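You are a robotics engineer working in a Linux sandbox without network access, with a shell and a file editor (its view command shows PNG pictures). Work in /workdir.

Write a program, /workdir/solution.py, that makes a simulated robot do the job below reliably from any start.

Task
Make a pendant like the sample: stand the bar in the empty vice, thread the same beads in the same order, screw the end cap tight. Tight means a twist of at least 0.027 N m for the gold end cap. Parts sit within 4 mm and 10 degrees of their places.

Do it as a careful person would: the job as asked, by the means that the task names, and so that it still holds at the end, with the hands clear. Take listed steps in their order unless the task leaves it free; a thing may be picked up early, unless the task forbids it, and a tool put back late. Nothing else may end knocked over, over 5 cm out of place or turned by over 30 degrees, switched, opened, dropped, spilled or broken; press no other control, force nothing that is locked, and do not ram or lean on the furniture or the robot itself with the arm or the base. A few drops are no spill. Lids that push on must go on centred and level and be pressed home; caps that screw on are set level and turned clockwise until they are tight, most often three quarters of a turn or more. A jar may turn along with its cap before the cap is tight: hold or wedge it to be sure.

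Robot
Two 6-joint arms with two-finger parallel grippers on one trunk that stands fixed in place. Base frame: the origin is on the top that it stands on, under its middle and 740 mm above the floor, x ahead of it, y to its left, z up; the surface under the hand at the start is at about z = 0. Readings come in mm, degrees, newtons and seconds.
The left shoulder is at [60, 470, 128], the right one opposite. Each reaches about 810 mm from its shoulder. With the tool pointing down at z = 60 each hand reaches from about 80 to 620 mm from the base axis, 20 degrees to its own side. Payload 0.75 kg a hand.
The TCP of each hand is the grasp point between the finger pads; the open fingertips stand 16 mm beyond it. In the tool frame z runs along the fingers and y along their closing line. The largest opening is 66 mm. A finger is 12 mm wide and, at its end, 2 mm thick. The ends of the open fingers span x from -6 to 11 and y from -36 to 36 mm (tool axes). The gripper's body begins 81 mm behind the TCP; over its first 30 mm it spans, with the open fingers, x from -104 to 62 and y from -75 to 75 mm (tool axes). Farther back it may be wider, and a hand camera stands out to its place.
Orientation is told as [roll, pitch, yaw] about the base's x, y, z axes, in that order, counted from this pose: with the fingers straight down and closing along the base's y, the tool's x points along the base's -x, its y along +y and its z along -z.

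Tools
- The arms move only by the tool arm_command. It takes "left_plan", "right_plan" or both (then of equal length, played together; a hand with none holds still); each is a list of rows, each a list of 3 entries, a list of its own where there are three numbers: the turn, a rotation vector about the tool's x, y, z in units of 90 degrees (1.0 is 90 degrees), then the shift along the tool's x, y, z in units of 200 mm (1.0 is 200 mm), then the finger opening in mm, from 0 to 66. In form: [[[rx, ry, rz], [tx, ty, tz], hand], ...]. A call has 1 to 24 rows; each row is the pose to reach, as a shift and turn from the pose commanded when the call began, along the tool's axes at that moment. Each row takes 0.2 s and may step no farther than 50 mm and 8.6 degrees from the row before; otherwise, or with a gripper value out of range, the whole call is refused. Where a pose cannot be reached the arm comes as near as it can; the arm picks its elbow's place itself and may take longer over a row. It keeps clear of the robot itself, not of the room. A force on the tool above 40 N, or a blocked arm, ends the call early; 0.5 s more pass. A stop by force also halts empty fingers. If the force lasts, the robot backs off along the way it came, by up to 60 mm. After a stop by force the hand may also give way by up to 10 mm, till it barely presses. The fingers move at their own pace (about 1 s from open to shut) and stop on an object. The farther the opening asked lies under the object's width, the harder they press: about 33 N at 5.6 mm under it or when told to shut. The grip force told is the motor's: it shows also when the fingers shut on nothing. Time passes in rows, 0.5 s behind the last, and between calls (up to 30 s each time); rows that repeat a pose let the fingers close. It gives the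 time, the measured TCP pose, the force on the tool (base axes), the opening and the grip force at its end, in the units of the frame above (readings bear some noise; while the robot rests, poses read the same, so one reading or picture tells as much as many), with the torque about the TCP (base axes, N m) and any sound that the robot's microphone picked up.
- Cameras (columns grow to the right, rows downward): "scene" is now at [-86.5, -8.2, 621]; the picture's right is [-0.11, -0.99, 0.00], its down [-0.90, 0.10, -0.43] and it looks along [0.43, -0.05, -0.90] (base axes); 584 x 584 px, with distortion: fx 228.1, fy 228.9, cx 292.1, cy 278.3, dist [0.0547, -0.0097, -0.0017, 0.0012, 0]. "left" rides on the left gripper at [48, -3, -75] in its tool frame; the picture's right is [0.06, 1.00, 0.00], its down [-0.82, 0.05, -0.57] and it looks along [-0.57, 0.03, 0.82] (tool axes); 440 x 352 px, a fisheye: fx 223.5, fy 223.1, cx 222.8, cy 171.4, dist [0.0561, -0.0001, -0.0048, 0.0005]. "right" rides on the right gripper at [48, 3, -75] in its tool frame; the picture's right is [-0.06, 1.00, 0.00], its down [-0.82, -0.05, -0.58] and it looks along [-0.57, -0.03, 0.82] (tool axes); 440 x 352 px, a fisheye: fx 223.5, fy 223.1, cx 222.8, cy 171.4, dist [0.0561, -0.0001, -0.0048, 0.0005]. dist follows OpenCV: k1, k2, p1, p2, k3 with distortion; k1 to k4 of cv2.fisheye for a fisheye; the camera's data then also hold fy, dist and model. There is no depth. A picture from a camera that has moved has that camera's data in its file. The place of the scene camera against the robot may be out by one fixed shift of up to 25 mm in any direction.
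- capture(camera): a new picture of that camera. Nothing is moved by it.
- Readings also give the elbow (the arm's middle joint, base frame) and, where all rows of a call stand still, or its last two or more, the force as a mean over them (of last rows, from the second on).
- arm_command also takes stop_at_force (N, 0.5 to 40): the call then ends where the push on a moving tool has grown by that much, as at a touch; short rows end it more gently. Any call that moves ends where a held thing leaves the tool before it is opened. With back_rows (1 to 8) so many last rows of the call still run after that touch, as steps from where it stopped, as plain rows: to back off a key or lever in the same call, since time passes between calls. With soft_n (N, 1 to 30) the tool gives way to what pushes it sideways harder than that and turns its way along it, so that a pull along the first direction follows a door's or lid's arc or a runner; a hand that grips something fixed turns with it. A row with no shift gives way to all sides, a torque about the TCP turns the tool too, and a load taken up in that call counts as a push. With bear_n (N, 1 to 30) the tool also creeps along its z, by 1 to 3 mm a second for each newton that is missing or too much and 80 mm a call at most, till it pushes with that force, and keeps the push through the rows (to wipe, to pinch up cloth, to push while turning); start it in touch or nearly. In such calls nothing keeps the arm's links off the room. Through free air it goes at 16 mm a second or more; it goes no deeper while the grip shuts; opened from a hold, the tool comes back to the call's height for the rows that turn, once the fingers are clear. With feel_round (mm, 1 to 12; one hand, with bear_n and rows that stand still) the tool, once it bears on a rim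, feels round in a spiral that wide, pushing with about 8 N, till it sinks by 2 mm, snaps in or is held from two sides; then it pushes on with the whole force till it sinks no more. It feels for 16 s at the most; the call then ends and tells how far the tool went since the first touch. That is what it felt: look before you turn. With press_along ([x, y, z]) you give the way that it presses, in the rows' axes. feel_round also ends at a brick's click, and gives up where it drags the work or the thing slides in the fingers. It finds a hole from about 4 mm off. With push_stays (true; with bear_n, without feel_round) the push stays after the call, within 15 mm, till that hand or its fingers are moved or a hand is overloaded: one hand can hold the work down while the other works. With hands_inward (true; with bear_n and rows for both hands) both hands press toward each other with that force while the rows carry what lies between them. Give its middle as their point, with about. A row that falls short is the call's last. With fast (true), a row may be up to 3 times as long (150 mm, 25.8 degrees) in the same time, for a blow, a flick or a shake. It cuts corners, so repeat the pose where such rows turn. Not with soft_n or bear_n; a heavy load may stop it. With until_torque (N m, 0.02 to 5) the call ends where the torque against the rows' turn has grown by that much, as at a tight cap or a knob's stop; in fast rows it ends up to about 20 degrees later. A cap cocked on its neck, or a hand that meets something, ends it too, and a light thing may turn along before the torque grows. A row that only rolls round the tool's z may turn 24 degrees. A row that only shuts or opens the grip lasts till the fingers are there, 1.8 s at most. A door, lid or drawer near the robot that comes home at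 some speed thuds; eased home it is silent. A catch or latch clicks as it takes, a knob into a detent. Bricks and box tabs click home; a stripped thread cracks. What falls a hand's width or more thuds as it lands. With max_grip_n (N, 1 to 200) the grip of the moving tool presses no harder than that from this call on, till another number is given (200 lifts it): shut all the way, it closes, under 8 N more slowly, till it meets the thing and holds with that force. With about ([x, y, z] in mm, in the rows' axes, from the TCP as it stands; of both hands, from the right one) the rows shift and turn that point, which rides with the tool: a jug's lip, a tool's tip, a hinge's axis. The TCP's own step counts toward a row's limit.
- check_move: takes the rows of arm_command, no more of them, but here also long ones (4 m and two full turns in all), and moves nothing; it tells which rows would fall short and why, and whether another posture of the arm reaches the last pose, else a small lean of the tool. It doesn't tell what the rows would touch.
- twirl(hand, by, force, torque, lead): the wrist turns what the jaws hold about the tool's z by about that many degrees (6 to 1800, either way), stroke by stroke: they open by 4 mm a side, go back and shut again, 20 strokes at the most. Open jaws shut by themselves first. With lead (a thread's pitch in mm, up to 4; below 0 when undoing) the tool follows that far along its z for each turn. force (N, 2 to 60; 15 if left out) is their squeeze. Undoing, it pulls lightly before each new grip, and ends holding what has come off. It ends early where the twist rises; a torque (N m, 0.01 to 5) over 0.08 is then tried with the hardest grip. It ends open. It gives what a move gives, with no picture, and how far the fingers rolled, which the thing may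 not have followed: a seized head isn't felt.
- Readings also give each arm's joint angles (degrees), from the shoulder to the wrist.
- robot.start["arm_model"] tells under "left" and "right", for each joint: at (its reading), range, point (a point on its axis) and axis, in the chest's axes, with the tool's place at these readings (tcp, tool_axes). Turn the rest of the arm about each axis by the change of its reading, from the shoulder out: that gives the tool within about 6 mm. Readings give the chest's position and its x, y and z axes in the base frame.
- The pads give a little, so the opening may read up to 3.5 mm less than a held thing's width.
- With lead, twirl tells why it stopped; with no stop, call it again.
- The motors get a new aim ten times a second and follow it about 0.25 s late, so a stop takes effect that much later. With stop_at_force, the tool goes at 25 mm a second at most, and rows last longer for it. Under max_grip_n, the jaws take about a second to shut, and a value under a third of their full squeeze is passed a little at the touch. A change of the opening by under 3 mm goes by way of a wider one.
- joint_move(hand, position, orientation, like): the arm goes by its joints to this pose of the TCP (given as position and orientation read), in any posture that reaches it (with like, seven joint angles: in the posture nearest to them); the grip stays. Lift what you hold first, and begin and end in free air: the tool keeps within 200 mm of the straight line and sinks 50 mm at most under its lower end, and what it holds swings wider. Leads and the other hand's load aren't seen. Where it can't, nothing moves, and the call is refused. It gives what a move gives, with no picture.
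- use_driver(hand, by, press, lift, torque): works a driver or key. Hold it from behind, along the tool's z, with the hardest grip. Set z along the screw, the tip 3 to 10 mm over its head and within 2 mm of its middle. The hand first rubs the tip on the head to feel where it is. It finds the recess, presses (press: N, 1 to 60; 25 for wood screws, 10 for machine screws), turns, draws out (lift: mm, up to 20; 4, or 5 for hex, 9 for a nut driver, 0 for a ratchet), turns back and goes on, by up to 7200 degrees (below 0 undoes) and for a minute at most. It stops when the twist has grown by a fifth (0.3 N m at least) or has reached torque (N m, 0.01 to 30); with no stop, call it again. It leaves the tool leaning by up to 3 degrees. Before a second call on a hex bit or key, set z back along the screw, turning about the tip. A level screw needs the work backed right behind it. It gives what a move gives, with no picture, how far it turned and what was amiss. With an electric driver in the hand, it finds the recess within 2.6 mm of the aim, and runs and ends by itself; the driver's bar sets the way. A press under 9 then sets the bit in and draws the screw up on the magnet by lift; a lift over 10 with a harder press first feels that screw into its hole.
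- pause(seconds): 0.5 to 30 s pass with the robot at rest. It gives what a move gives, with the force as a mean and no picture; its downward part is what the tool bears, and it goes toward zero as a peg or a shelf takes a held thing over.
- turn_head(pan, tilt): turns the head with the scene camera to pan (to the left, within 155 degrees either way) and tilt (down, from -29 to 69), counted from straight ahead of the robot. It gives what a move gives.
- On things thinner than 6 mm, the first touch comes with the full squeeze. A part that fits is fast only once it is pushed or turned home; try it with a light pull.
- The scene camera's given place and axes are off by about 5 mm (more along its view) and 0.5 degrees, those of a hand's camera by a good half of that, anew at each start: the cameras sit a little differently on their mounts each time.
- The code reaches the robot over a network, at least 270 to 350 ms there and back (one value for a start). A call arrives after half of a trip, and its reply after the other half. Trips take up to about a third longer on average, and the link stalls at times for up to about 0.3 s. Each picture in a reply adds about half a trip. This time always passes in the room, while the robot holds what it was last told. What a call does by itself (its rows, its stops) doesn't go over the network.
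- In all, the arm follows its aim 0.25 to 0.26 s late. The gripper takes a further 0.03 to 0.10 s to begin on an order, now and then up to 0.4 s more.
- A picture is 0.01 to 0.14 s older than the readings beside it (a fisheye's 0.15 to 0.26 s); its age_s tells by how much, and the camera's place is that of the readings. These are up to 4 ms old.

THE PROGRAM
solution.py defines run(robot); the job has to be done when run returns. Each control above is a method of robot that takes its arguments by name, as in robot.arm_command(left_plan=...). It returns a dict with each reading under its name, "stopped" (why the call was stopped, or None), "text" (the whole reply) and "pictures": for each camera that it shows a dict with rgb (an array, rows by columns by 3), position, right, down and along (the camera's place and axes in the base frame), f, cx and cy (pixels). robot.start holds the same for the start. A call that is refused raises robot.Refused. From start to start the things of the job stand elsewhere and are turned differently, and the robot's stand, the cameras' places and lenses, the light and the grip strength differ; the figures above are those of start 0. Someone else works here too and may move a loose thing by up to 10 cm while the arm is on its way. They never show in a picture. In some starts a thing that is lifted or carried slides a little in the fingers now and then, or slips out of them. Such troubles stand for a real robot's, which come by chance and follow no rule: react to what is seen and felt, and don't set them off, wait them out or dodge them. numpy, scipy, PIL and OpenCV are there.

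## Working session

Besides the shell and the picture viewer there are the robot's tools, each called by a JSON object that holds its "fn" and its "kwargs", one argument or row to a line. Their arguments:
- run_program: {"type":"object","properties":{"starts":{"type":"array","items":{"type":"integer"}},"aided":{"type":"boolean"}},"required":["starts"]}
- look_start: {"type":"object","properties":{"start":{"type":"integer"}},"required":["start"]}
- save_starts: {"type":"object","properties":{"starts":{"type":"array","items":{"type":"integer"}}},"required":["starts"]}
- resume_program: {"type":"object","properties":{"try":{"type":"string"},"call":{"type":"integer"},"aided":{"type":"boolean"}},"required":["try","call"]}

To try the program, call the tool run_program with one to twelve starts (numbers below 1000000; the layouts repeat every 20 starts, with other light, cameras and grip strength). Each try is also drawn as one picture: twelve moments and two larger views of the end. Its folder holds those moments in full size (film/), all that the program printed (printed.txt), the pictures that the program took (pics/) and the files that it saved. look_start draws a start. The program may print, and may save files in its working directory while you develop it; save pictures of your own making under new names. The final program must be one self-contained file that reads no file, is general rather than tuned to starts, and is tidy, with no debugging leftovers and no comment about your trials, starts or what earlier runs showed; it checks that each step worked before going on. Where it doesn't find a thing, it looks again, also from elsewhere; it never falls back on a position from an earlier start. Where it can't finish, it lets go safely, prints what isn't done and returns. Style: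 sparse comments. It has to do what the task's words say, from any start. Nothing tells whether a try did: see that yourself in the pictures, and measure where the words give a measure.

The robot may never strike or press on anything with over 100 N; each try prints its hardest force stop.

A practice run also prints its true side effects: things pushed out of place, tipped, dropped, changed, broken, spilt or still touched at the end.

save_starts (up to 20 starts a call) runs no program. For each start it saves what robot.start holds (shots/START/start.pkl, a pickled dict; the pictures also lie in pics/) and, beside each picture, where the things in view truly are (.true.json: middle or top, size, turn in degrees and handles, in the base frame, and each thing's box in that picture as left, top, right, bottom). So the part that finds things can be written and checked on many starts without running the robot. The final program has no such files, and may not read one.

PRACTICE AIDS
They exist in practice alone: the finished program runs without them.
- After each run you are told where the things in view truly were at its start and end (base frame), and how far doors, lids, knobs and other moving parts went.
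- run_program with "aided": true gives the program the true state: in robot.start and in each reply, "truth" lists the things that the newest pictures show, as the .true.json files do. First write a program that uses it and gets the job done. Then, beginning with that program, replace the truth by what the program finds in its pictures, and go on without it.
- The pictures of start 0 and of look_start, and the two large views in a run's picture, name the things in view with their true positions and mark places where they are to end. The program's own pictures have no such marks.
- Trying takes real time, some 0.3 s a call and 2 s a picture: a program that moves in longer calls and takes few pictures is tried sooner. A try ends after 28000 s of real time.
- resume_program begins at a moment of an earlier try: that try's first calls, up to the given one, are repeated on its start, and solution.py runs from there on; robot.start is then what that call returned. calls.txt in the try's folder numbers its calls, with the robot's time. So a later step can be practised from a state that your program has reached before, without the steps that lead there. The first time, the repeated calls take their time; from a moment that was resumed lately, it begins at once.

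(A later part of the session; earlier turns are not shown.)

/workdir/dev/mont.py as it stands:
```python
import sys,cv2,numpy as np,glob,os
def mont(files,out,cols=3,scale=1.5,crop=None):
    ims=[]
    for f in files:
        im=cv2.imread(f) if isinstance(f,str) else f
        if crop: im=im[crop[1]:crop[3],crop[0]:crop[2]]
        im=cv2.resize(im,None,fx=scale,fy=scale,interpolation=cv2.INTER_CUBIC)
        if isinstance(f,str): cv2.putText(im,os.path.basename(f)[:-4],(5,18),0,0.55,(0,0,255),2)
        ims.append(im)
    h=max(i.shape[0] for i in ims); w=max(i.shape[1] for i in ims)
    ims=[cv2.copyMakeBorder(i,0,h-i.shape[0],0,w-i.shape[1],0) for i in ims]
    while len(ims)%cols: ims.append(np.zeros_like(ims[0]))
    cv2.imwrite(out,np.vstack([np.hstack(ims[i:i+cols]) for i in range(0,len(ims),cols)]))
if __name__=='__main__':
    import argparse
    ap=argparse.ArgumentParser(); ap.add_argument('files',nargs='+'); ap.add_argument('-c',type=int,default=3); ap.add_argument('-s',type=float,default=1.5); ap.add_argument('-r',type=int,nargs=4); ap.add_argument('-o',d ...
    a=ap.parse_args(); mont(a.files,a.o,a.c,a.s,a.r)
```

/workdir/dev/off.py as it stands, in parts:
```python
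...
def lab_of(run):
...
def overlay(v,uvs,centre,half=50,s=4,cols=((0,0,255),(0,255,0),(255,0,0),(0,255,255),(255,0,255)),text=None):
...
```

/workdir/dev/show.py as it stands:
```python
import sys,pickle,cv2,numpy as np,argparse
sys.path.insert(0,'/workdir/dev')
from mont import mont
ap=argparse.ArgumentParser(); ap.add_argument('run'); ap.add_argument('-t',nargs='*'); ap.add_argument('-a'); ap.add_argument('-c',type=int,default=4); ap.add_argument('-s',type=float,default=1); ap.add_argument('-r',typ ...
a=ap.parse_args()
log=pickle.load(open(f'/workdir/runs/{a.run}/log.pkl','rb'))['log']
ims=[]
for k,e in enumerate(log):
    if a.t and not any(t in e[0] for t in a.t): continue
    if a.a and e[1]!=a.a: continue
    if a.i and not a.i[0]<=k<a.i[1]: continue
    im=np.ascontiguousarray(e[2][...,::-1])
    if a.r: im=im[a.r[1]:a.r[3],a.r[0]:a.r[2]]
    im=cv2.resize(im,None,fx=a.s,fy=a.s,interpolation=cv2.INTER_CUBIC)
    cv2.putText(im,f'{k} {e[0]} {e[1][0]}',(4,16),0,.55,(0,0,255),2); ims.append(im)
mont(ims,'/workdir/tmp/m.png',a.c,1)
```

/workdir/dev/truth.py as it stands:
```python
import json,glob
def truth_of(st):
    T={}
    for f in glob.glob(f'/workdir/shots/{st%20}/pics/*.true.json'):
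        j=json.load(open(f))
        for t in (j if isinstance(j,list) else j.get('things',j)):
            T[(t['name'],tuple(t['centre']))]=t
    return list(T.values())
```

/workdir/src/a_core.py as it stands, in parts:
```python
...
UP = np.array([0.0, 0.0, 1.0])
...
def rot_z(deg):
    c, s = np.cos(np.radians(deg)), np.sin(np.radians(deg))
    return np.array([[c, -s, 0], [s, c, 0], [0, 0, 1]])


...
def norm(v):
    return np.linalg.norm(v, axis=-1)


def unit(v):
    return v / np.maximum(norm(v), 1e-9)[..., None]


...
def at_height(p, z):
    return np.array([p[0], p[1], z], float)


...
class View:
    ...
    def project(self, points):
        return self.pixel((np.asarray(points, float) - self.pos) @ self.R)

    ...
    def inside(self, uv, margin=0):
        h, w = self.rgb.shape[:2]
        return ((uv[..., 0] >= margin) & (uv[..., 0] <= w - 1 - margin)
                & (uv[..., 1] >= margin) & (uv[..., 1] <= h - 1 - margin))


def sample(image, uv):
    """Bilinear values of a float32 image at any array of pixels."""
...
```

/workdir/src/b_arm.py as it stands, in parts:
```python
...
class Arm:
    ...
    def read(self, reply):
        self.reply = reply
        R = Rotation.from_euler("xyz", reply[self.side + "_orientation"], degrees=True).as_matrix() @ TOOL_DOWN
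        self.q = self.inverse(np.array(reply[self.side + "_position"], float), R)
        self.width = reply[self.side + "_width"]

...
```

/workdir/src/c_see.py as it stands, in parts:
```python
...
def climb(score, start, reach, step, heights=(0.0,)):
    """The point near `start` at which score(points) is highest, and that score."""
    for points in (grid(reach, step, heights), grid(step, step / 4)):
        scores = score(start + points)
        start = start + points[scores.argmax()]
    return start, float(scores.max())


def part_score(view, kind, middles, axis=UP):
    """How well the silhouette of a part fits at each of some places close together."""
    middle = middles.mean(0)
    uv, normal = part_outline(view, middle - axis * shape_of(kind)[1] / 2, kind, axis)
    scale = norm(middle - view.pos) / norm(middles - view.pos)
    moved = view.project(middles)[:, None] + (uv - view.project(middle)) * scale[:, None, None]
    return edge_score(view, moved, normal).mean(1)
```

{"fn": "run_program", "kwargs": {
  "starts": [8,5,12],
  "aided": true
}}

```text
start 8: the program ran to its end; ended at 158 s after 61 calls; force stops 0; side effects: pendant bar is still touched; picture: runs/020_start8/film.png
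truly, at the start (base frame, mm): bead vice middle [215.0, -40.0, 24.0], turned 124.0 degrees; pendant bar middle [219.0, 33.0, 57.0], turned -180.0 degrees; silver spacer bead middle [297.0, -230.0, 4.0], turned 172.0 degrees; teal drum bead middle [207.0, 204.0, 6.0], turned 20.0 degrees; purple drum bead middle [301.0, -139.0, 6.0], turned 25.0 degrees; orange drum bead middle [294.0, -191.0, 6.0], turned -133.0 degrees; blue drum bead middle [46.0, -209.0, 6.0], turned 120.0 degrees; silver spacer bead middle [232.0, 81.0, 16.0], turned -39.0 degrees; gold end cap middle [367.0, 95.0, 6.0], turned 170.0 degrees; beading board middle [179.0, -40.0, 13.0], turned 90.0 degrees; sample pendant middle [140.0, 95.0, 64.0], turned 90.0 degrees; green drum bead middle [131.0, -156.0, 18.0], turned 90.0 degrees; pink drum bead middle [179.0, -200.0, 18.0], turned 90.0 degrees
truly, at the end (base frame, mm): bead vice middle [215.0, -40.0, 24.0], turned 124.0 degrees; pendant bar middle [196.0, -50.0, 134.0], turned 30.0 degrees; silver spacer bead middle [297.0, -230.0, 4.0], turned 172.0 degrees; teal drum bead middle [207.0, 204.0, 6.0], turned 20.0 degrees; purple drum bead middle [301.0, -139.0, 6.0], turned 25.0 degrees; orange drum bead middle [294.0, -191.0, 6.0], turned -133.0 degrees; blue drum bead middle [46.0, -209.0, 6.0], turned 120.0 degrees; silver spacer bead middle [232.0, 81.0, 16.0], turned -38.0 degrees; beading board middle [179.0, -40.0, 13.0], turned 90.0 degrees; green drum bead middle [131.0, -156.0, 18.0], turned 90.0 degrees; sample pendant middle [140.0, 95.0, 64.0], turned 90.0 degrees; pink drum bead middle [179.0, -200.0, 18.0], turned 90.0 degrees
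parts [('silver', 207), ('purple', 174), ('pink', 170), ('gold', 157), ('teal', 149), ('green', 149), ('orange', 149), ('blue', 124), ('silver', 124)] vice [222.16 -39.37  35.35 124.29   0.    -0.  ]
The sample, from the vice up: silver, teal, purple, orange, blue, silver
bar plan left 0 lean 0
  grip take_bar 7.0 33.5
  bar seen 21 [-7.84 -0.7  35.06] -22.8 ['pendant bar [221  39  78] y179 t9']
  bar seen 22 [-11.24  -0.7   44.56] -22.1 ['pendant bar [203 -49 134] y30 t9']
Traceback (most recent call last):
  File "solution.py", line 1684, in run
    try: job.run()
         ~~~~~~~^^
  File "solution.py", line 1625, in run
    self.set_bar(self.take_bar())
    ~~~~~~~~~~~~^^^^^^^^^^^^^^^^^
  File "solution.py", line 1414, in set_bar
    flip = cheapest(options, "set the bar in the vice")
  File "solution.py", line 1144, in cheapest
    raise Trouble("there is no way to " + what)
<run_path>.Trouble: there is no way to set the bar in the vice

start 5: the program ran to its end; ended at 224 s after 87 calls; force stops 0; side effects: none; picture: runs/020_start5/film.png
truly, at the start (base frame, mm): bead vice middle [170.0, -50.0, 24.0], turned 1.0 degrees; pendant bar middle [219.0, 83.0, 57.0], turned 180.0 degrees; silver spacer bead middle [15.0, -138.0, 4.0], turned -62.0 degrees; teal drum bead middle [139.0, 270.0, 6.0], turned -138.0 degrees; purple drum bead middle [363.0, -63.0, 6.0], turned 116.0 degrees; orange drum bead middle [344.0, 119.0, 6.0], turned 45.0 degrees; blue drum bead middle [244.0, 174.0, 18.0], turned 115.0 degrees; silver spacer bead middle [295.0, 17.0, 4.0], turned 38.0 degrees; gold end cap middle [169.0, -120.0, 18.0], turned 110.0 degrees; pink drum bead middle [179.0, -150.0, 18.0], turned 90.0 degrees; beading board middle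 [179.0, 10.0, 13.0], turned 90.0 degrees; sample pendant middle [140.0, 145.0, 64.0], turned 90.0 degrees; green drum bead middle [131.0, -106.0, 18.0], turned 90.0 degrees
truly, at the end (base frame, mm): bead vice middle [170.0, -50.0, 24.0], turned 1.0 degrees; pendant bar middle [170.0, -50.0, 66.0], turned -179.0 degrees; silver spacer bead middle [15.0, -138.0, 4.0], turned -62.0 degrees; teal drum bead middle [139.0, 270.0, 6.0], turned -138.0 degrees; purple drum bead middle [363.0, -63.0, 6.0], turned 116.0 degrees; orange drum bead middle [344.0, 119.0, 6.0], turned 45.0 degrees; blue drum bead middle [244.0, 174.0, 18.0], turned 115.0 degrees; silver spacer bead middle [308.0, -58.0, 4.0], turned 39.0 degrees; gold end cap middle [169.0, -120.0, 18.0], turned 110.0 degrees; beading board middle [179.0, 10.0, 13.0], turned 90.0 degrees; sample pendant middle [140.0, 145.0, 64.0], turned 90.0 degrees; pink drum bead middle [179.0, -150.0, 18.0], turned 90.0 degrees; green drum bead middle [131.0, -106.0, 18.0], turned 90.0 degrees
parts [('silver', 219), ('gold', 199), ('green', 174), ('purple', 174), ('orange', 173), ('pink', 167), ('blue', 124), ('teal', 99), ('silver', 74)] vice [169.36 -48.81  35.36   1.31   0.     0.  ]
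The sample, from the vice up: silver, teal, purple, orange, blue, silver
bar plan left 0 lean 0
  grip take_bar 1.8 21.0
  bar seen 22 [ 6.01  0.6  38.87] 5.5 ['pendant bar [218  87  78] y-180 t0']
  bar seen 23 [ 3.31  0.4  36.37] 0.5 ['pendant bar [146 -63 131] y29 t1']
  bar seen 24 [ 3.31  0.4  36.37] 0.5 ['pendant bar [177 -47  87] y-178 t11']
  bar [ 6.13  0.82 -5.08]
  bar [ 6.38  0.26 -4.38]
  bar [  7.87  -0.14 -11.59]
examine 26 r silver [292.96  17.08   4.  ] True ['silver spacer  [  15 -137    4] y-62 t0', 'silver spacer  [308 -56   4] y39 t0']
  grip thread/fetch/pick 0.0 16.8
       ~~~~~~~^^
  File "solution.py", line 1628, in run
    self.thread(kind)
    ~~~~~~~~~~~^^^^^^
  File "solution.py", line 1606, in thread
    load = self.fetch(kind)
  File "solution.py", line 1566, in fetch
    load = self.pick(arm, part, R)
  File "solution.py", line 1530, in pick
    load.check()
    ~~~~~~~~~~^^
  File "solution.py", line 1666, in g
    r = f(self, *a, **k); hook(self, r, *a, **k); return r
  File "solution.py", line 1200, in check
    raise Slipped
<run_path>.Slipped

start 12: the program ran to its end; ended at 784 s after 381 calls; force stops 0; side effects: none; picture: runs/020_start12/film.png
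truly, at the start (base frame, mm): bead vice middle [188.0, -17.0, 24.0], turned 137.0 degrees; pendant bar middle [269.0, 33.0, 57.0], turned 180.0 degrees; silver spacer bead middle [282.0, -305.0, 4.0], turned 19.0 degrees; teal drum bead middle [112.0, -241.0, 6.0], turned -76.0 degrees; purple drum bead middle [248.0, -105.0, 18.0], turned 10.0 degrees; orange drum bead middle [165.0, -125.0, 18.0], turned -170.0 degrees; blue drum bead middle [331.0, 19.0, 6.0], turned 54.0 degrees; silver spacer bead middle [166.0, -272.0, 4.0], turned -124.0 degrees; gold end cap middle [331.0, 217.0, 6.0], turned 95.0 degrees; sample pendant middle [190.0, 95.0, 64.0], turned 90.0 degrees; pink drum bead middle [229.0, -200.0, 18.0], turned 90.0 degrees; beading board middle [229.0, -40.0, 13.0], turned 90.0 degrees; green drum bead middle [181.0, -156.0, 18.0], turned 90.0 degrees
truly, at the end (base frame, mm): bead vice middle [188.0, -17.0, 24.0], turned 137.0 degrees; pendant bar middle [216.0, -46.0, 30.0], turned -101.0 degrees; silver spacer bead middle [230.0, -61.0, 17.0], turned 131.0 degrees; teal drum bead middle [189.0, -9.0, 43.0], turned -173.0 degrees; purple drum bead middle [248.0, -105.0, 18.0], turned 10.0 degrees; orange drum bead middle [116.0, 71.0, 7.0], turned -10.0 degrees; silver spacer bead middle [68.0, -49.0, 5.0], turned 39.0 degrees; gold end cap middle [214.0, -47.0, 18.0], turned -61.0 degrees; beading board middle [229.0, -40.0, 13.0], turned 90.0 degrees; pink drum bead middle [140.0, 8.0, 7.0], turned 87.0 degrees; sample pendant middle [190.0, 95.0, 64.0], turned 90.0 degrees; green drum bead middle [181.0, -156.0, 18.0], turned 90.0 degrees
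ck [-0.36  0.29 -7.3 ] from [-0.16 -0.18  1.31]
examine 57 l blue [332.47  19.26   5.5 ] True ['blue drum bead [332  19   6] y54 t0']
  grip thread/fetch/pick 13.0 32.9
  rod 61 [-1.3  7.1 71.5] 0.04 ['pendant bar [219 -41  30] y-57 t114']
  load [ 1.42  0.4  14.18] 1.74
    peck [ 0.8   0.55 -2.33] from [0.45 0.2  3.39]
    peck [ 1.11  0.7  -4.03] from [0.45 0.2  3.39]
examine 63 r silver [ 163.82 -269.78    4.  ] True ['silver spacer  [230 -60  17] y131 t90', 'silver spacer  [ 165 -270    4] y-124 t0']
  grip thread/fetch/pick 9.9 33.3
examine 65 l silver [379.94  -0.93   4.  ] True ['silver spacer  [230 -60  17] y131 t90', 'silver spacer  [379   0   4] y-128 t0']
  grip thread/fetch/pick 9.2 33.6
  rod 69 [ 1.5  2.8 74. ] 0.09 ['pendant bar [219 -41  30] y-58 t114']
  load [ 3.28  0.4  14.19] 0.69
    peck [-0.13  0.84 -5.39] from [-2.39 -0.24  0.78]
    peck [ 0.4  -0.17 -6.48] from [-2.39 -0.24  0.78]
examine 71 l gold [331.97 217.5    6.5 ] True ['gold end cap [333 216   6] y95 t0']
  grip close/fetch/pick 10.5 32.6
  rod 75 [-0.7  3.7 71.5] 0.57 ['pendant bar [217 -44  30] y-106 t114']
  load [ 0.07  0.3  11.84] 1.01
    peck [-0.34 -0.23 -2.21] from [-0.03 -0.44  2.68]
    peck [-0.46  0.39 -6.02] from [-0.03 -0.44  2.68]
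entered [-0.44  4.25 77.48] 10.5 [1.7, -1.6, 3.2] [0.1, 0.04, -0.04]
    ['pendant bar [217 -44  30] y-106 t114'] ['gold end cap [189 -11 109] y66 t0'] ['bead vice [189 -16  24] y137 t0']
centred [ 0.69 -0.15 74.98] 10.5 [-3.3, 12.1, -2.3] [-0.07, -0.08, -0.05]
    ['pendant bar [217 -44  30] y-106 t114'] ['gold end cap [190 -15 106] y66 t0'] ['bead vice [189 -16  24] y137 t0']
  !! 376 twirl the grip shut on nothing [] close
twirl [ 0.09 -0.73 74.85] 0.0 [-1.1, 1.2, 0.2] [-0.07, -0.07, 0.01]
['t: 777.5', 'fingers rolled: 8.0', 'strokes: 1', 'stopped: the grip shut on nothing']
    ['pendant bar [217 -45  30] y-101 t114'] ['gold end cap [215 -46  18] y-61 t165'] ['bead vice [189 -16  24] y137 t0']
  !! 378 twirl the jaws are shut, and hold nothing [] close
twirl [ 0.19 -0.73 74.95] 0.0 [-1.5, 2.6, 0.1] [-0.01, -0.08, 0.01]
['t: 780.3', 'fingers rolled: 0.0', 'strokes: 0', 'stopped: the jaws are shut, and hold nothing']
    ['pendant bar [217 -45  30] y-101 t114'] ['gold end cap [215 -46  18] y-61 t165'] ['bead vice [189 -16  24] y137 t0']
clear [  0.22  -0.88 102.01] 27.9 [1.3, -1.3, -3.5] [-0.03, 0.03, 0.05]
    ['pendant bar [217 -45  30] y-101 t114'] ['gold end cap [215 -46  18] y-61 t165'] ['bead vice [189 -16  24] y137 t0']
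```

```bash
cd /workdir && head -c 5000 runs/020_start12/printed.txt; python3 dev/show.py 020_start12 -c 6 -s 0.6 -i 19 55
```

```text
parts [('purple', 224), ('blue', 198), ('pink', 187), ('green', 174), ('orange', 169), ('teal', 124), ('gold', 101), ('silver', 99), ('silver', 97)] vice [188.5  -16.06  35.47 137.     0.     0.  ]
The sample, from the vice up: silver, teal, pink, orange, blue, silver
bar plan left 0 lean 0
  grip take_bar 6.9 32.7
  bar seen 20 [ 0.26  0.3  33.77] -10.3 ['pendant bar [264  36  78] y-178 t7']
  bar seen 21 [ 0.26  0.3  33.77] -10.3 ['pendant bar [193 -33 135] y108 t7']
  bar seen 22 [ 0.66  0.4  35.27] -9.0 ['pendant bar [192 -18  96] y139 t14']
  bar [-4.96 -0.34 -0.41]
  bar [-5.57 -0.5  -4.35]
  bar [-8.48  0.61 -3.92]
  bar [-16.14  -1.25  -6.26]
  bar [-14.58  -1.57   0.79]
  bar seen 23 [13.06  0.4  44.77] 12.3 ['pendant bar [201 -27  87] y140 t47']
  bar [-4.33 -0.16 -1.06]
  bar [-4.3   0.13 -6.77]
  bar [-8.29  0.72 -4.1 ]
  bar [ -8.99  -1.27 -12.49]
examine 25 r silver [ 280.12 -303.94    4.  ] True ['silver spacer  [ 280 -304    4] y19 t0', 'silver spacer  [ 165 -270    4] y-124 t0']
  grip thread/fetch/pick 9.7 33.5
examine 27 l silver [380.79  -1.11   4.  ] True ['silver spacer  [380  -1   4] y44 t0', 'silver spacer  [ 165 -270    4] y-124 t0']
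  grip thread/fetch/pick 9.4 32.6
  rod 31 [-0.6  5.7 71.5] 0.08 ['pendant bar [216 -41  30] y-43 t114']
  load [ 3.58  0.4  15.43] 0.71
    peck [ 0.53 -0.03 -2.85] from [0.15 0.14 1.56]
    peck [ 0.18 -0.81 -7.53] from [0.15 0.14 1.56]
examine 33 r teal [ 111.89 -237.74    5.5 ] True ['teal drum bead [ 111 -239    6] y-76 t0']
  grip thread/fetch/pick 12.6 32.6
examine 35 l teal [78.3  78.72  5.5 ] True ['teal drum bead [78 79  6] y-71 t0']
  grip thread/fetch/pick 12.4 33.4
  rod 39 [-0.9  5.3 71.5] 0.08 ['pendant bar [217 -41  30] y-44 t114']
  load [ 2.72  0.3  11.76] 1.4
    peck [ 0.13  0.42 -2.99] from [0.03 0.31 1.51]
    peck [ 0.18  0.1  -4.79] from [0.03 0.31 1.51]
examine 41 r pink [ 228.08 -198.22   17.5 ] True ['pink drum bead [ 228 -199   18] y90 t0']
  grip thread/fetch/pick 12.4 33.3
examine 43 l pink [79.15 78.69  5.5 ] True ['pink drum bead [79 79  6] y110 t0']
  grip thread/fetch/pick 12.6 33.1
  rod 47 [-1.4  7.  71.5] -0.08 ['pendant bar [218 -41  30] y-52 t114']
  load [ 2.9   0.2  11.69] 1.42
    peck [ 0.71 -0.25 -2.26] from [ 0.49 -0.02  2.74]
    peck [ 0.7  -0.03 -3.86] from [ 0.49 -0.02  2.74]
examine 49 r orange [ 164.75 -122.5    17.5 ] True ['orange drum be [ 165 -124   18] y-170 t0']
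  grip thread/fetch/pick 13.2 33.2
examine 51 l orange [78.23 78.36  5.5 ] True ['orange drum be [78 78  6] y174 t0']
  grip thread/fetch/pick 13.0 32.7
  rod 55 [-0.9  6.9 71.5] 0.01 ['pendant bar [218 -41  30] y-53 t114']
  load [ 2.02  0.2  11.83] 1.7
    peck [ 0.58  0.79 -2.32] from [-0.16 -0.18  1.31]
    peck [-0.36  0.29 -7.3 ] from [-0.16 -0.18  1.31]
examine 57 l blue [332.47  19.26   5.5 ] True ['blue drum bead [332  19   6] y54 t0']
  grip thread/fetch/pick 13.0 32.9
  rod 61 [-1.3  7.1 71.5] 0.04 ['pendant bar [219 -41  30] y-57 t114']
  load [ 1.42  0.4  14.18] 1.74
    peck [ 0.8   0.55 -2.33] from [0.45 0.2  3.39]
    peck [ 1.11  0.7  -4.03] from [0.45 0.2  3.39]
examine 63 r silver [ 163.82 -269.78    4.  ] True ['silver spacer  [230 -60  17] y131 t90', 'silver spacer  [ 165 -270    4] y-124 t0']
  grip thread/fetch/pick 9.9 33.3
examine 65 l silver [379.94  -0.93   4.  ] True ['silver spacer  [230 -60  17] y131 t90', 'silver spacer  [379   0   4] y-128 t0']
  grip thread/fetch/pick 9.2 33.6
  rod 69 [ 1.5  2.8 74. ] 0.09 ['pendant bar [219 -41  30] y-58 t114']
  load [ 3.28  0.4  14.19] 0.69
    peck [-0.13  0.84 -5.39] from [-2.39 -0.24  0.78]
    peck [ 0.4  -0.17 -6.48] from [-2.39 -0.24  0.78]
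examine 71 l gold [331.97 217.5    6.5 ] True ['gold end cap [333 216   6] y95 t0']
  grip close/fetch/pick 10.5 32.6
  rod 75 [-0.7  3.7 71.5] 0.57 ['pendant bar [217 -44  30] y-106 t114']
  load [ 0.07  0.3  11.84] 1.01
    peck [-0.34 -0.23 -2.21] from [-0.03 -0.44  2.68]
    peck [-0.46  0.39 -6.02] from [-0.03 -0.44  2.68]
entered [-0.44  4.25 77.48] 10.5 [1.7, -1.6, 3.2] [0.1, 0.04, -0.04]
    ['pendant bar [217 -44  30] y-106 t114'] ['gold end cap [189 -11 109] y66 t0'] ['bead vice [189 -16  24] y137 t0']
centred [ 0.69 -0.15 74.98] 10.5 [-3.3, 12.1, -2.3] [-0.07, -0.08, -0.05]
    ['pendant bar [217 -44  30] y-106 t114'] ['gold end cap [190 -15 106] y66 t0'] ['bead vice [189 -16  24] y137 t0']
  !! 376 twirl the grip shut on nothing [] close
twirl [ 0.09 -0.73 74.85] 0.0 [-1.1, 1.2, 0.2] [-0.07, -0.07, 0.01]
['t: 777.5', 'fingers rolled: 8.0', 'strokes: 1', 'stopped: the grip shut on nothing']
    ['pendant bar [217 -45  30] y-101 t114'] ['gold end cap [215 -46  18] y-61 t165'] ['bead vice [189 -16  24] y137 t0']
  !! 378 twirl the jaws are shut, and hold nothing [] close
twirl [ 0.19 -0.73 74.95] 0.0 [-1.5, 2.6, 0.1] [-0.01, -0.08, 0.01]
['t: 780.3', 'fingers rolled: 0.0', 'strokes: 0', 'stopped: the jaws are shut, and hold nothing']
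    ['pendant bar [217 -45  30] y-101 t114'] ['gold end cap [215 -46  18] y-61 t165'] 
```

View /workdir/tmp/m.png

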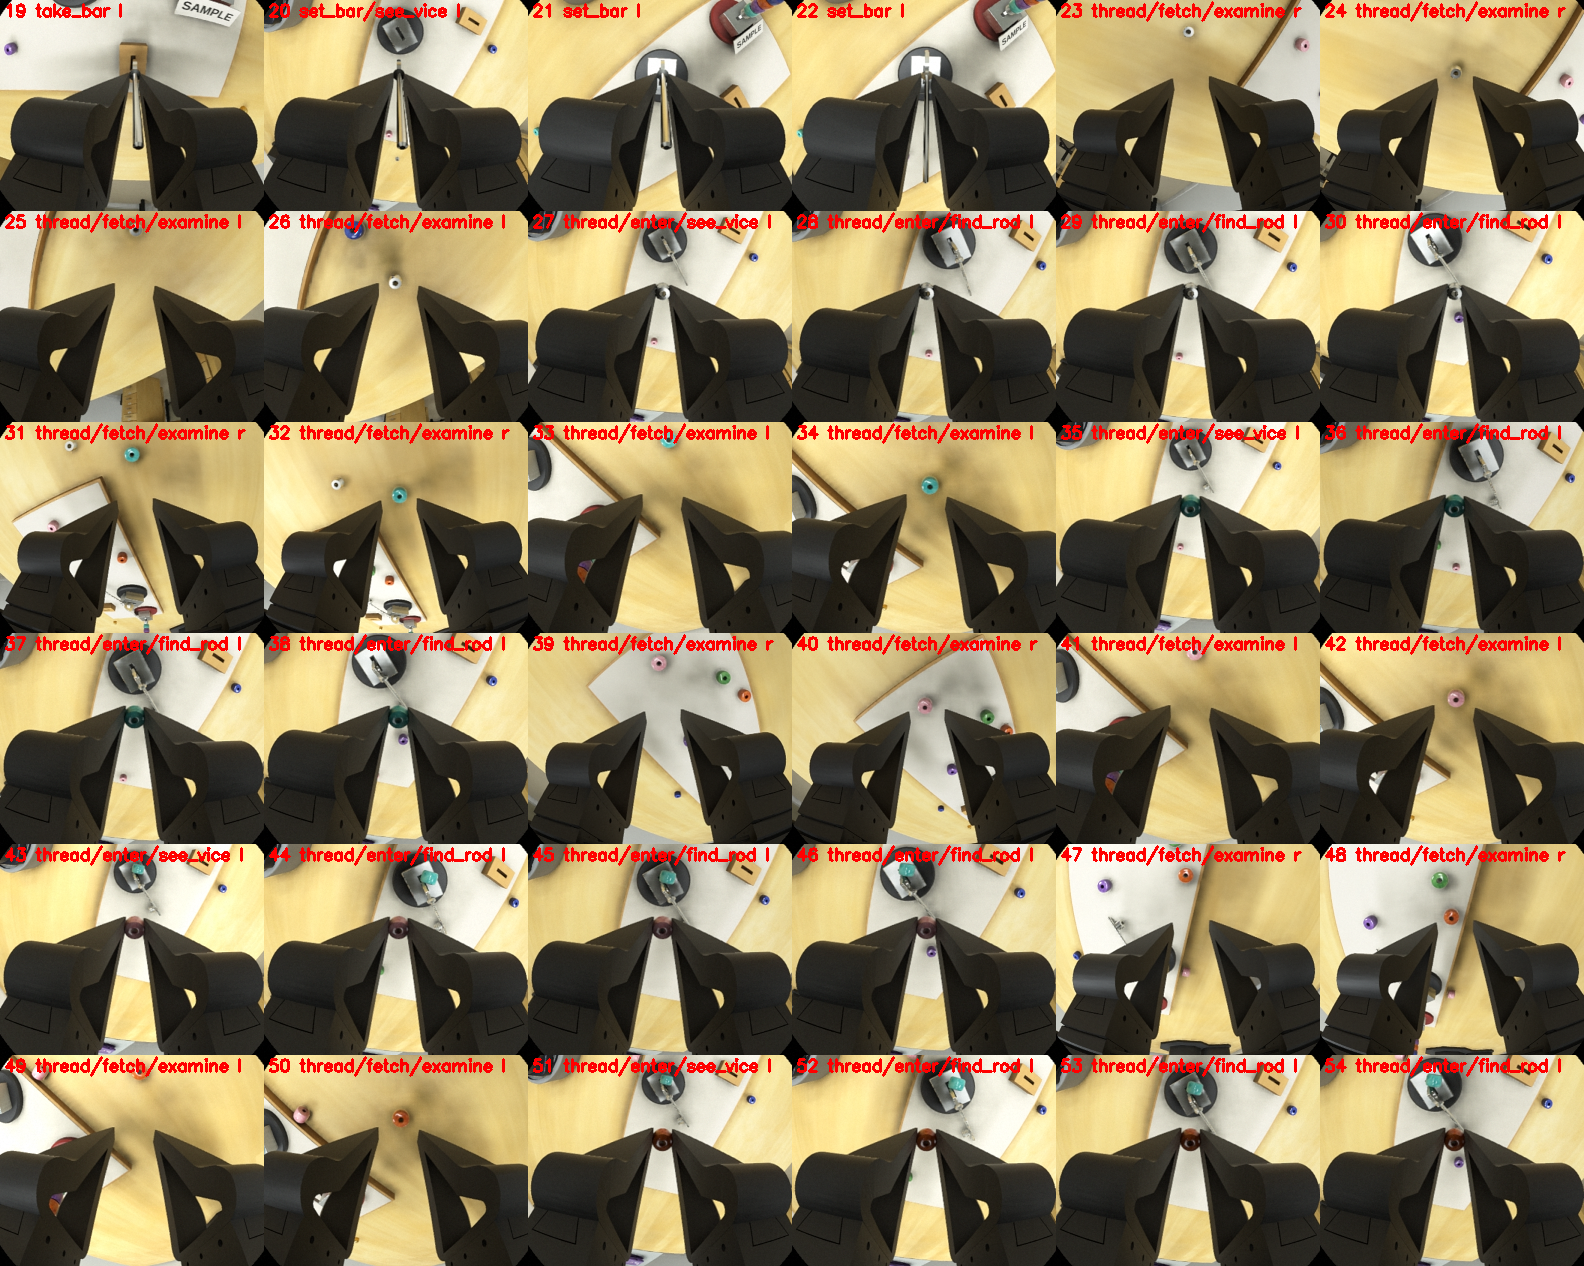

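```bash
cd /workdir && cat > tmp/t2.py <<'E'
exec(open('/workdir/dev/off.py').read())
ims=[]
for run in ('020_start12','019_start12','020_start5','020_start8'):
    arms,views,conv=lab_of(run)
    for v in views:
        if 'read_sample' in v.tag:
            t=[t for t in v.truth if t['name'].startswith('sample')][0]
            c=conv(t['centre']); c[2]=80
            ims.append(overlay(v,[],v.project(c),90,1.6,text=run+' '+str(np.round(v.arm.white,2))))
mont(ims,'/workdir/tmp/m.png',5,1)
E
python3 tmp/t2.py
```

```text
(no output)
```

View /workdir/tmp/m.png

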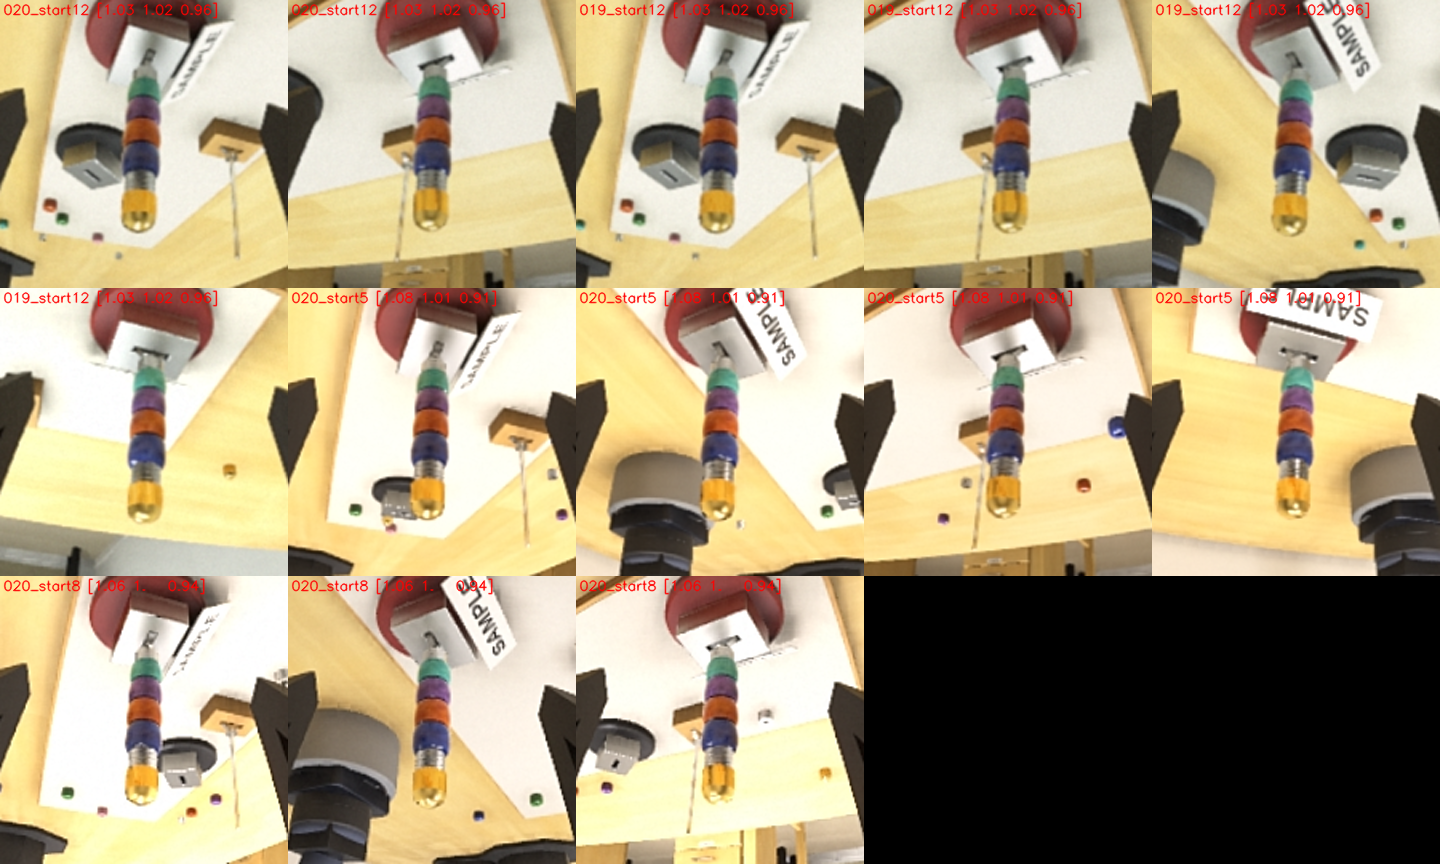

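```bash
cd /workdir && cat > tmp/t2.py <<'E'
exec(open('/workdir/dev/off.py').read())
def hs(rgb):
    h,s,v=cv2.cvtColor(np.float32(rgb/255)[None,None],cv2.COLOR_RGB2HSV)[0,0]; return f"{h:4.0f}/{s:.2f}/{v:.2f}"
for run in ('020_start12','020_start5','020_start8','019_start8'):
    arms,views,conv=lab_of(run)
    for v in views:
        if 'read_sample' in v.tag:
            t=[t for t in v.truth if t['name'].startswith('sample')][0]
            c=conv(t['centre']); c[2]=80
            c,sc=climb(lambda m: part_score(v,'gold',m),at_height(c,109),3,.3)
            foot=at_height(c,42); front=unit(at_height(v.pos-foot,0)); out=[]
            for h in (4,13.5,24.5,35.5,46.5,56,65):
                pts=np.array([foot+UP*(h+d)+6.3*rot_z(a)@front for d in (-2,-1,0,1,2) for a in (-20,0,20)])
                out.append(hs(np.median(sample(v.rgb.astype(np.float32),v.project(pts)),0)/v.arm.white))
            loose=[]
            for t in v.truth:
                if t['name'][:4] in ('pink','gree','purp','teal'):
                    uv=v.project(conv(t['centre']))
                    if v.inside(uv,5):
                        u=np.round(uv).astype(int); P=v.rgb[u[1]-5:u[1]+6,u[0]-5:u[0]+6].reshape(-1,3).astype(float); bg=np.median(P,0); d=norm(P-bg)
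                        loose.append(t['name'][:4]+hs(np.median(P[d>=np.percentile(d,88)],0)/v.arm.white))
            print(run[4:],*out,'|',*loose)
E
python3 tmp/t2.py
```

```text
start12   92/0.04/0.58  161/0.46/0.43  300/0.29/0.32   20/0.79/0.52  243/0.27/0.30   62/0.05/0.43   40/0.80/0.81 | teal 117/0.37/0.38 purp  44/0.65/0.51 gree 105/0.44/0.25 pink 357/0.24/0.47
start12   69/0.04/0.54  152/0.36/0.48  306/0.28/0.38   22/0.79/0.56  241/0.33/0.34    3/0.02/0.44   40/0.78/0.76 | purp  36/0.34/0.08 gree  39/0.39/0.27 pink  46/0.16/0.16
start5  108/0.03/0.63  157/0.42/0.47  310/0.31/0.35   20/0.81/0.56  254/0.28/0.32   30/0.16/0.47   39/0.80/0.88 | purp 336/0.36/0.32 gree  93/0.43/0.29 pink  10/0.34/0.56
start5  179/0.01/0.67  169/0.43/0.57  288/0.34/0.44   21/0.79/0.65  239/0.38/0.42   31/0.08/0.46   39/0.79/0.91 | purp   9/0.42/0.30 gree  93/0.39/0.31 pink  33/0.28/0.18
start5   44/0.04/0.63  154/0.37/0.52  309/0.31/0.40   22/0.80/0.58  243/0.33/0.36   30/0.09/0.43   40/0.80/0.81 | teal 179/0.98/0.21 purp 350/0.39/0.32 gree  33/0.34/0.26 pink  30/0.22/0.17
start5   98/0.01/0.68  176/0.44/0.66  281/0.37/0.52   21/0.78/0.69  237/0.40/0.44   40/0.08/0.52   40/0.79/0.92 | teal 171/0.52/0.51 gree 148/0.09/0.99
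start8   35/0.04/0.70  164/0.43/0.48  294/0.31/0.37   19/0.78/0.59  248/0.35/0.37   29/0.06/0.60   40/0.78/0.93 | teal 176/0.95/0.15 purp 360/0.36/0.38 gree 101/0.41/0.33 pink   2/0.27/0.57
start8  103/0.01/0.65  169/0.45/0.56  287/0.35/0.41   20/0.79/0.62  242/0.40/0.39   47/0.03/0.46   40/0.79/0.87 | purp  45/0.30/0.94 gree  95/0.43/0.30 pink  39/0.31/0.14
start8   61/0.02/0.69  156/0.35/0.53  306/0.29/0.42   23/0.79/0.60  242/0.30/0.37   15/0.08/0.45   39/0.76/0.84 | teal 184/0.33/1.02 purp 360/0.40/0.32 gree  37/0.33/0.24 pink  29/0.16/0.21
start8   46/0.03/0.71  165/0.44/0.51  297/0.31/0.37   19/0.78/0.59  250/0.29/0.36   54/0.04/0.62   40/0.78/0.94 | purp   3/0.38/0.39 gree  95/0.37/0.31 pink 353/0.30/0.56
start8  102/0.01/0.68  168/0.44/0.55  289/0.35/0.41   21/0.79/0.61  240/0.42/0.41   40/0.08/0.47   40/0.83/0.81 | purp  45/0.30/0.93 gree  96/0.39/0.31 pink  34/0.32/0.14
start8   63/0.02/0.66  157/0.36/0.52  303/0.29/0.41   22/0.78/0.61  243/0.34/0.39   22/0.03/0.53   39/0.78/0.81 | teal 185/0.39/1.03 purp 351/0.36/0.36 gree  38/0.32/0.24 pink  30/0.16/0.20
start8  208/0.04/0.87  174/0.44/0.68  278/0.39/0.55   21/0.76/0.69  237/0.42/0.48   39/0.06/0.47   40/0.79/0.92 | gree 183/0.06/1.00
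```

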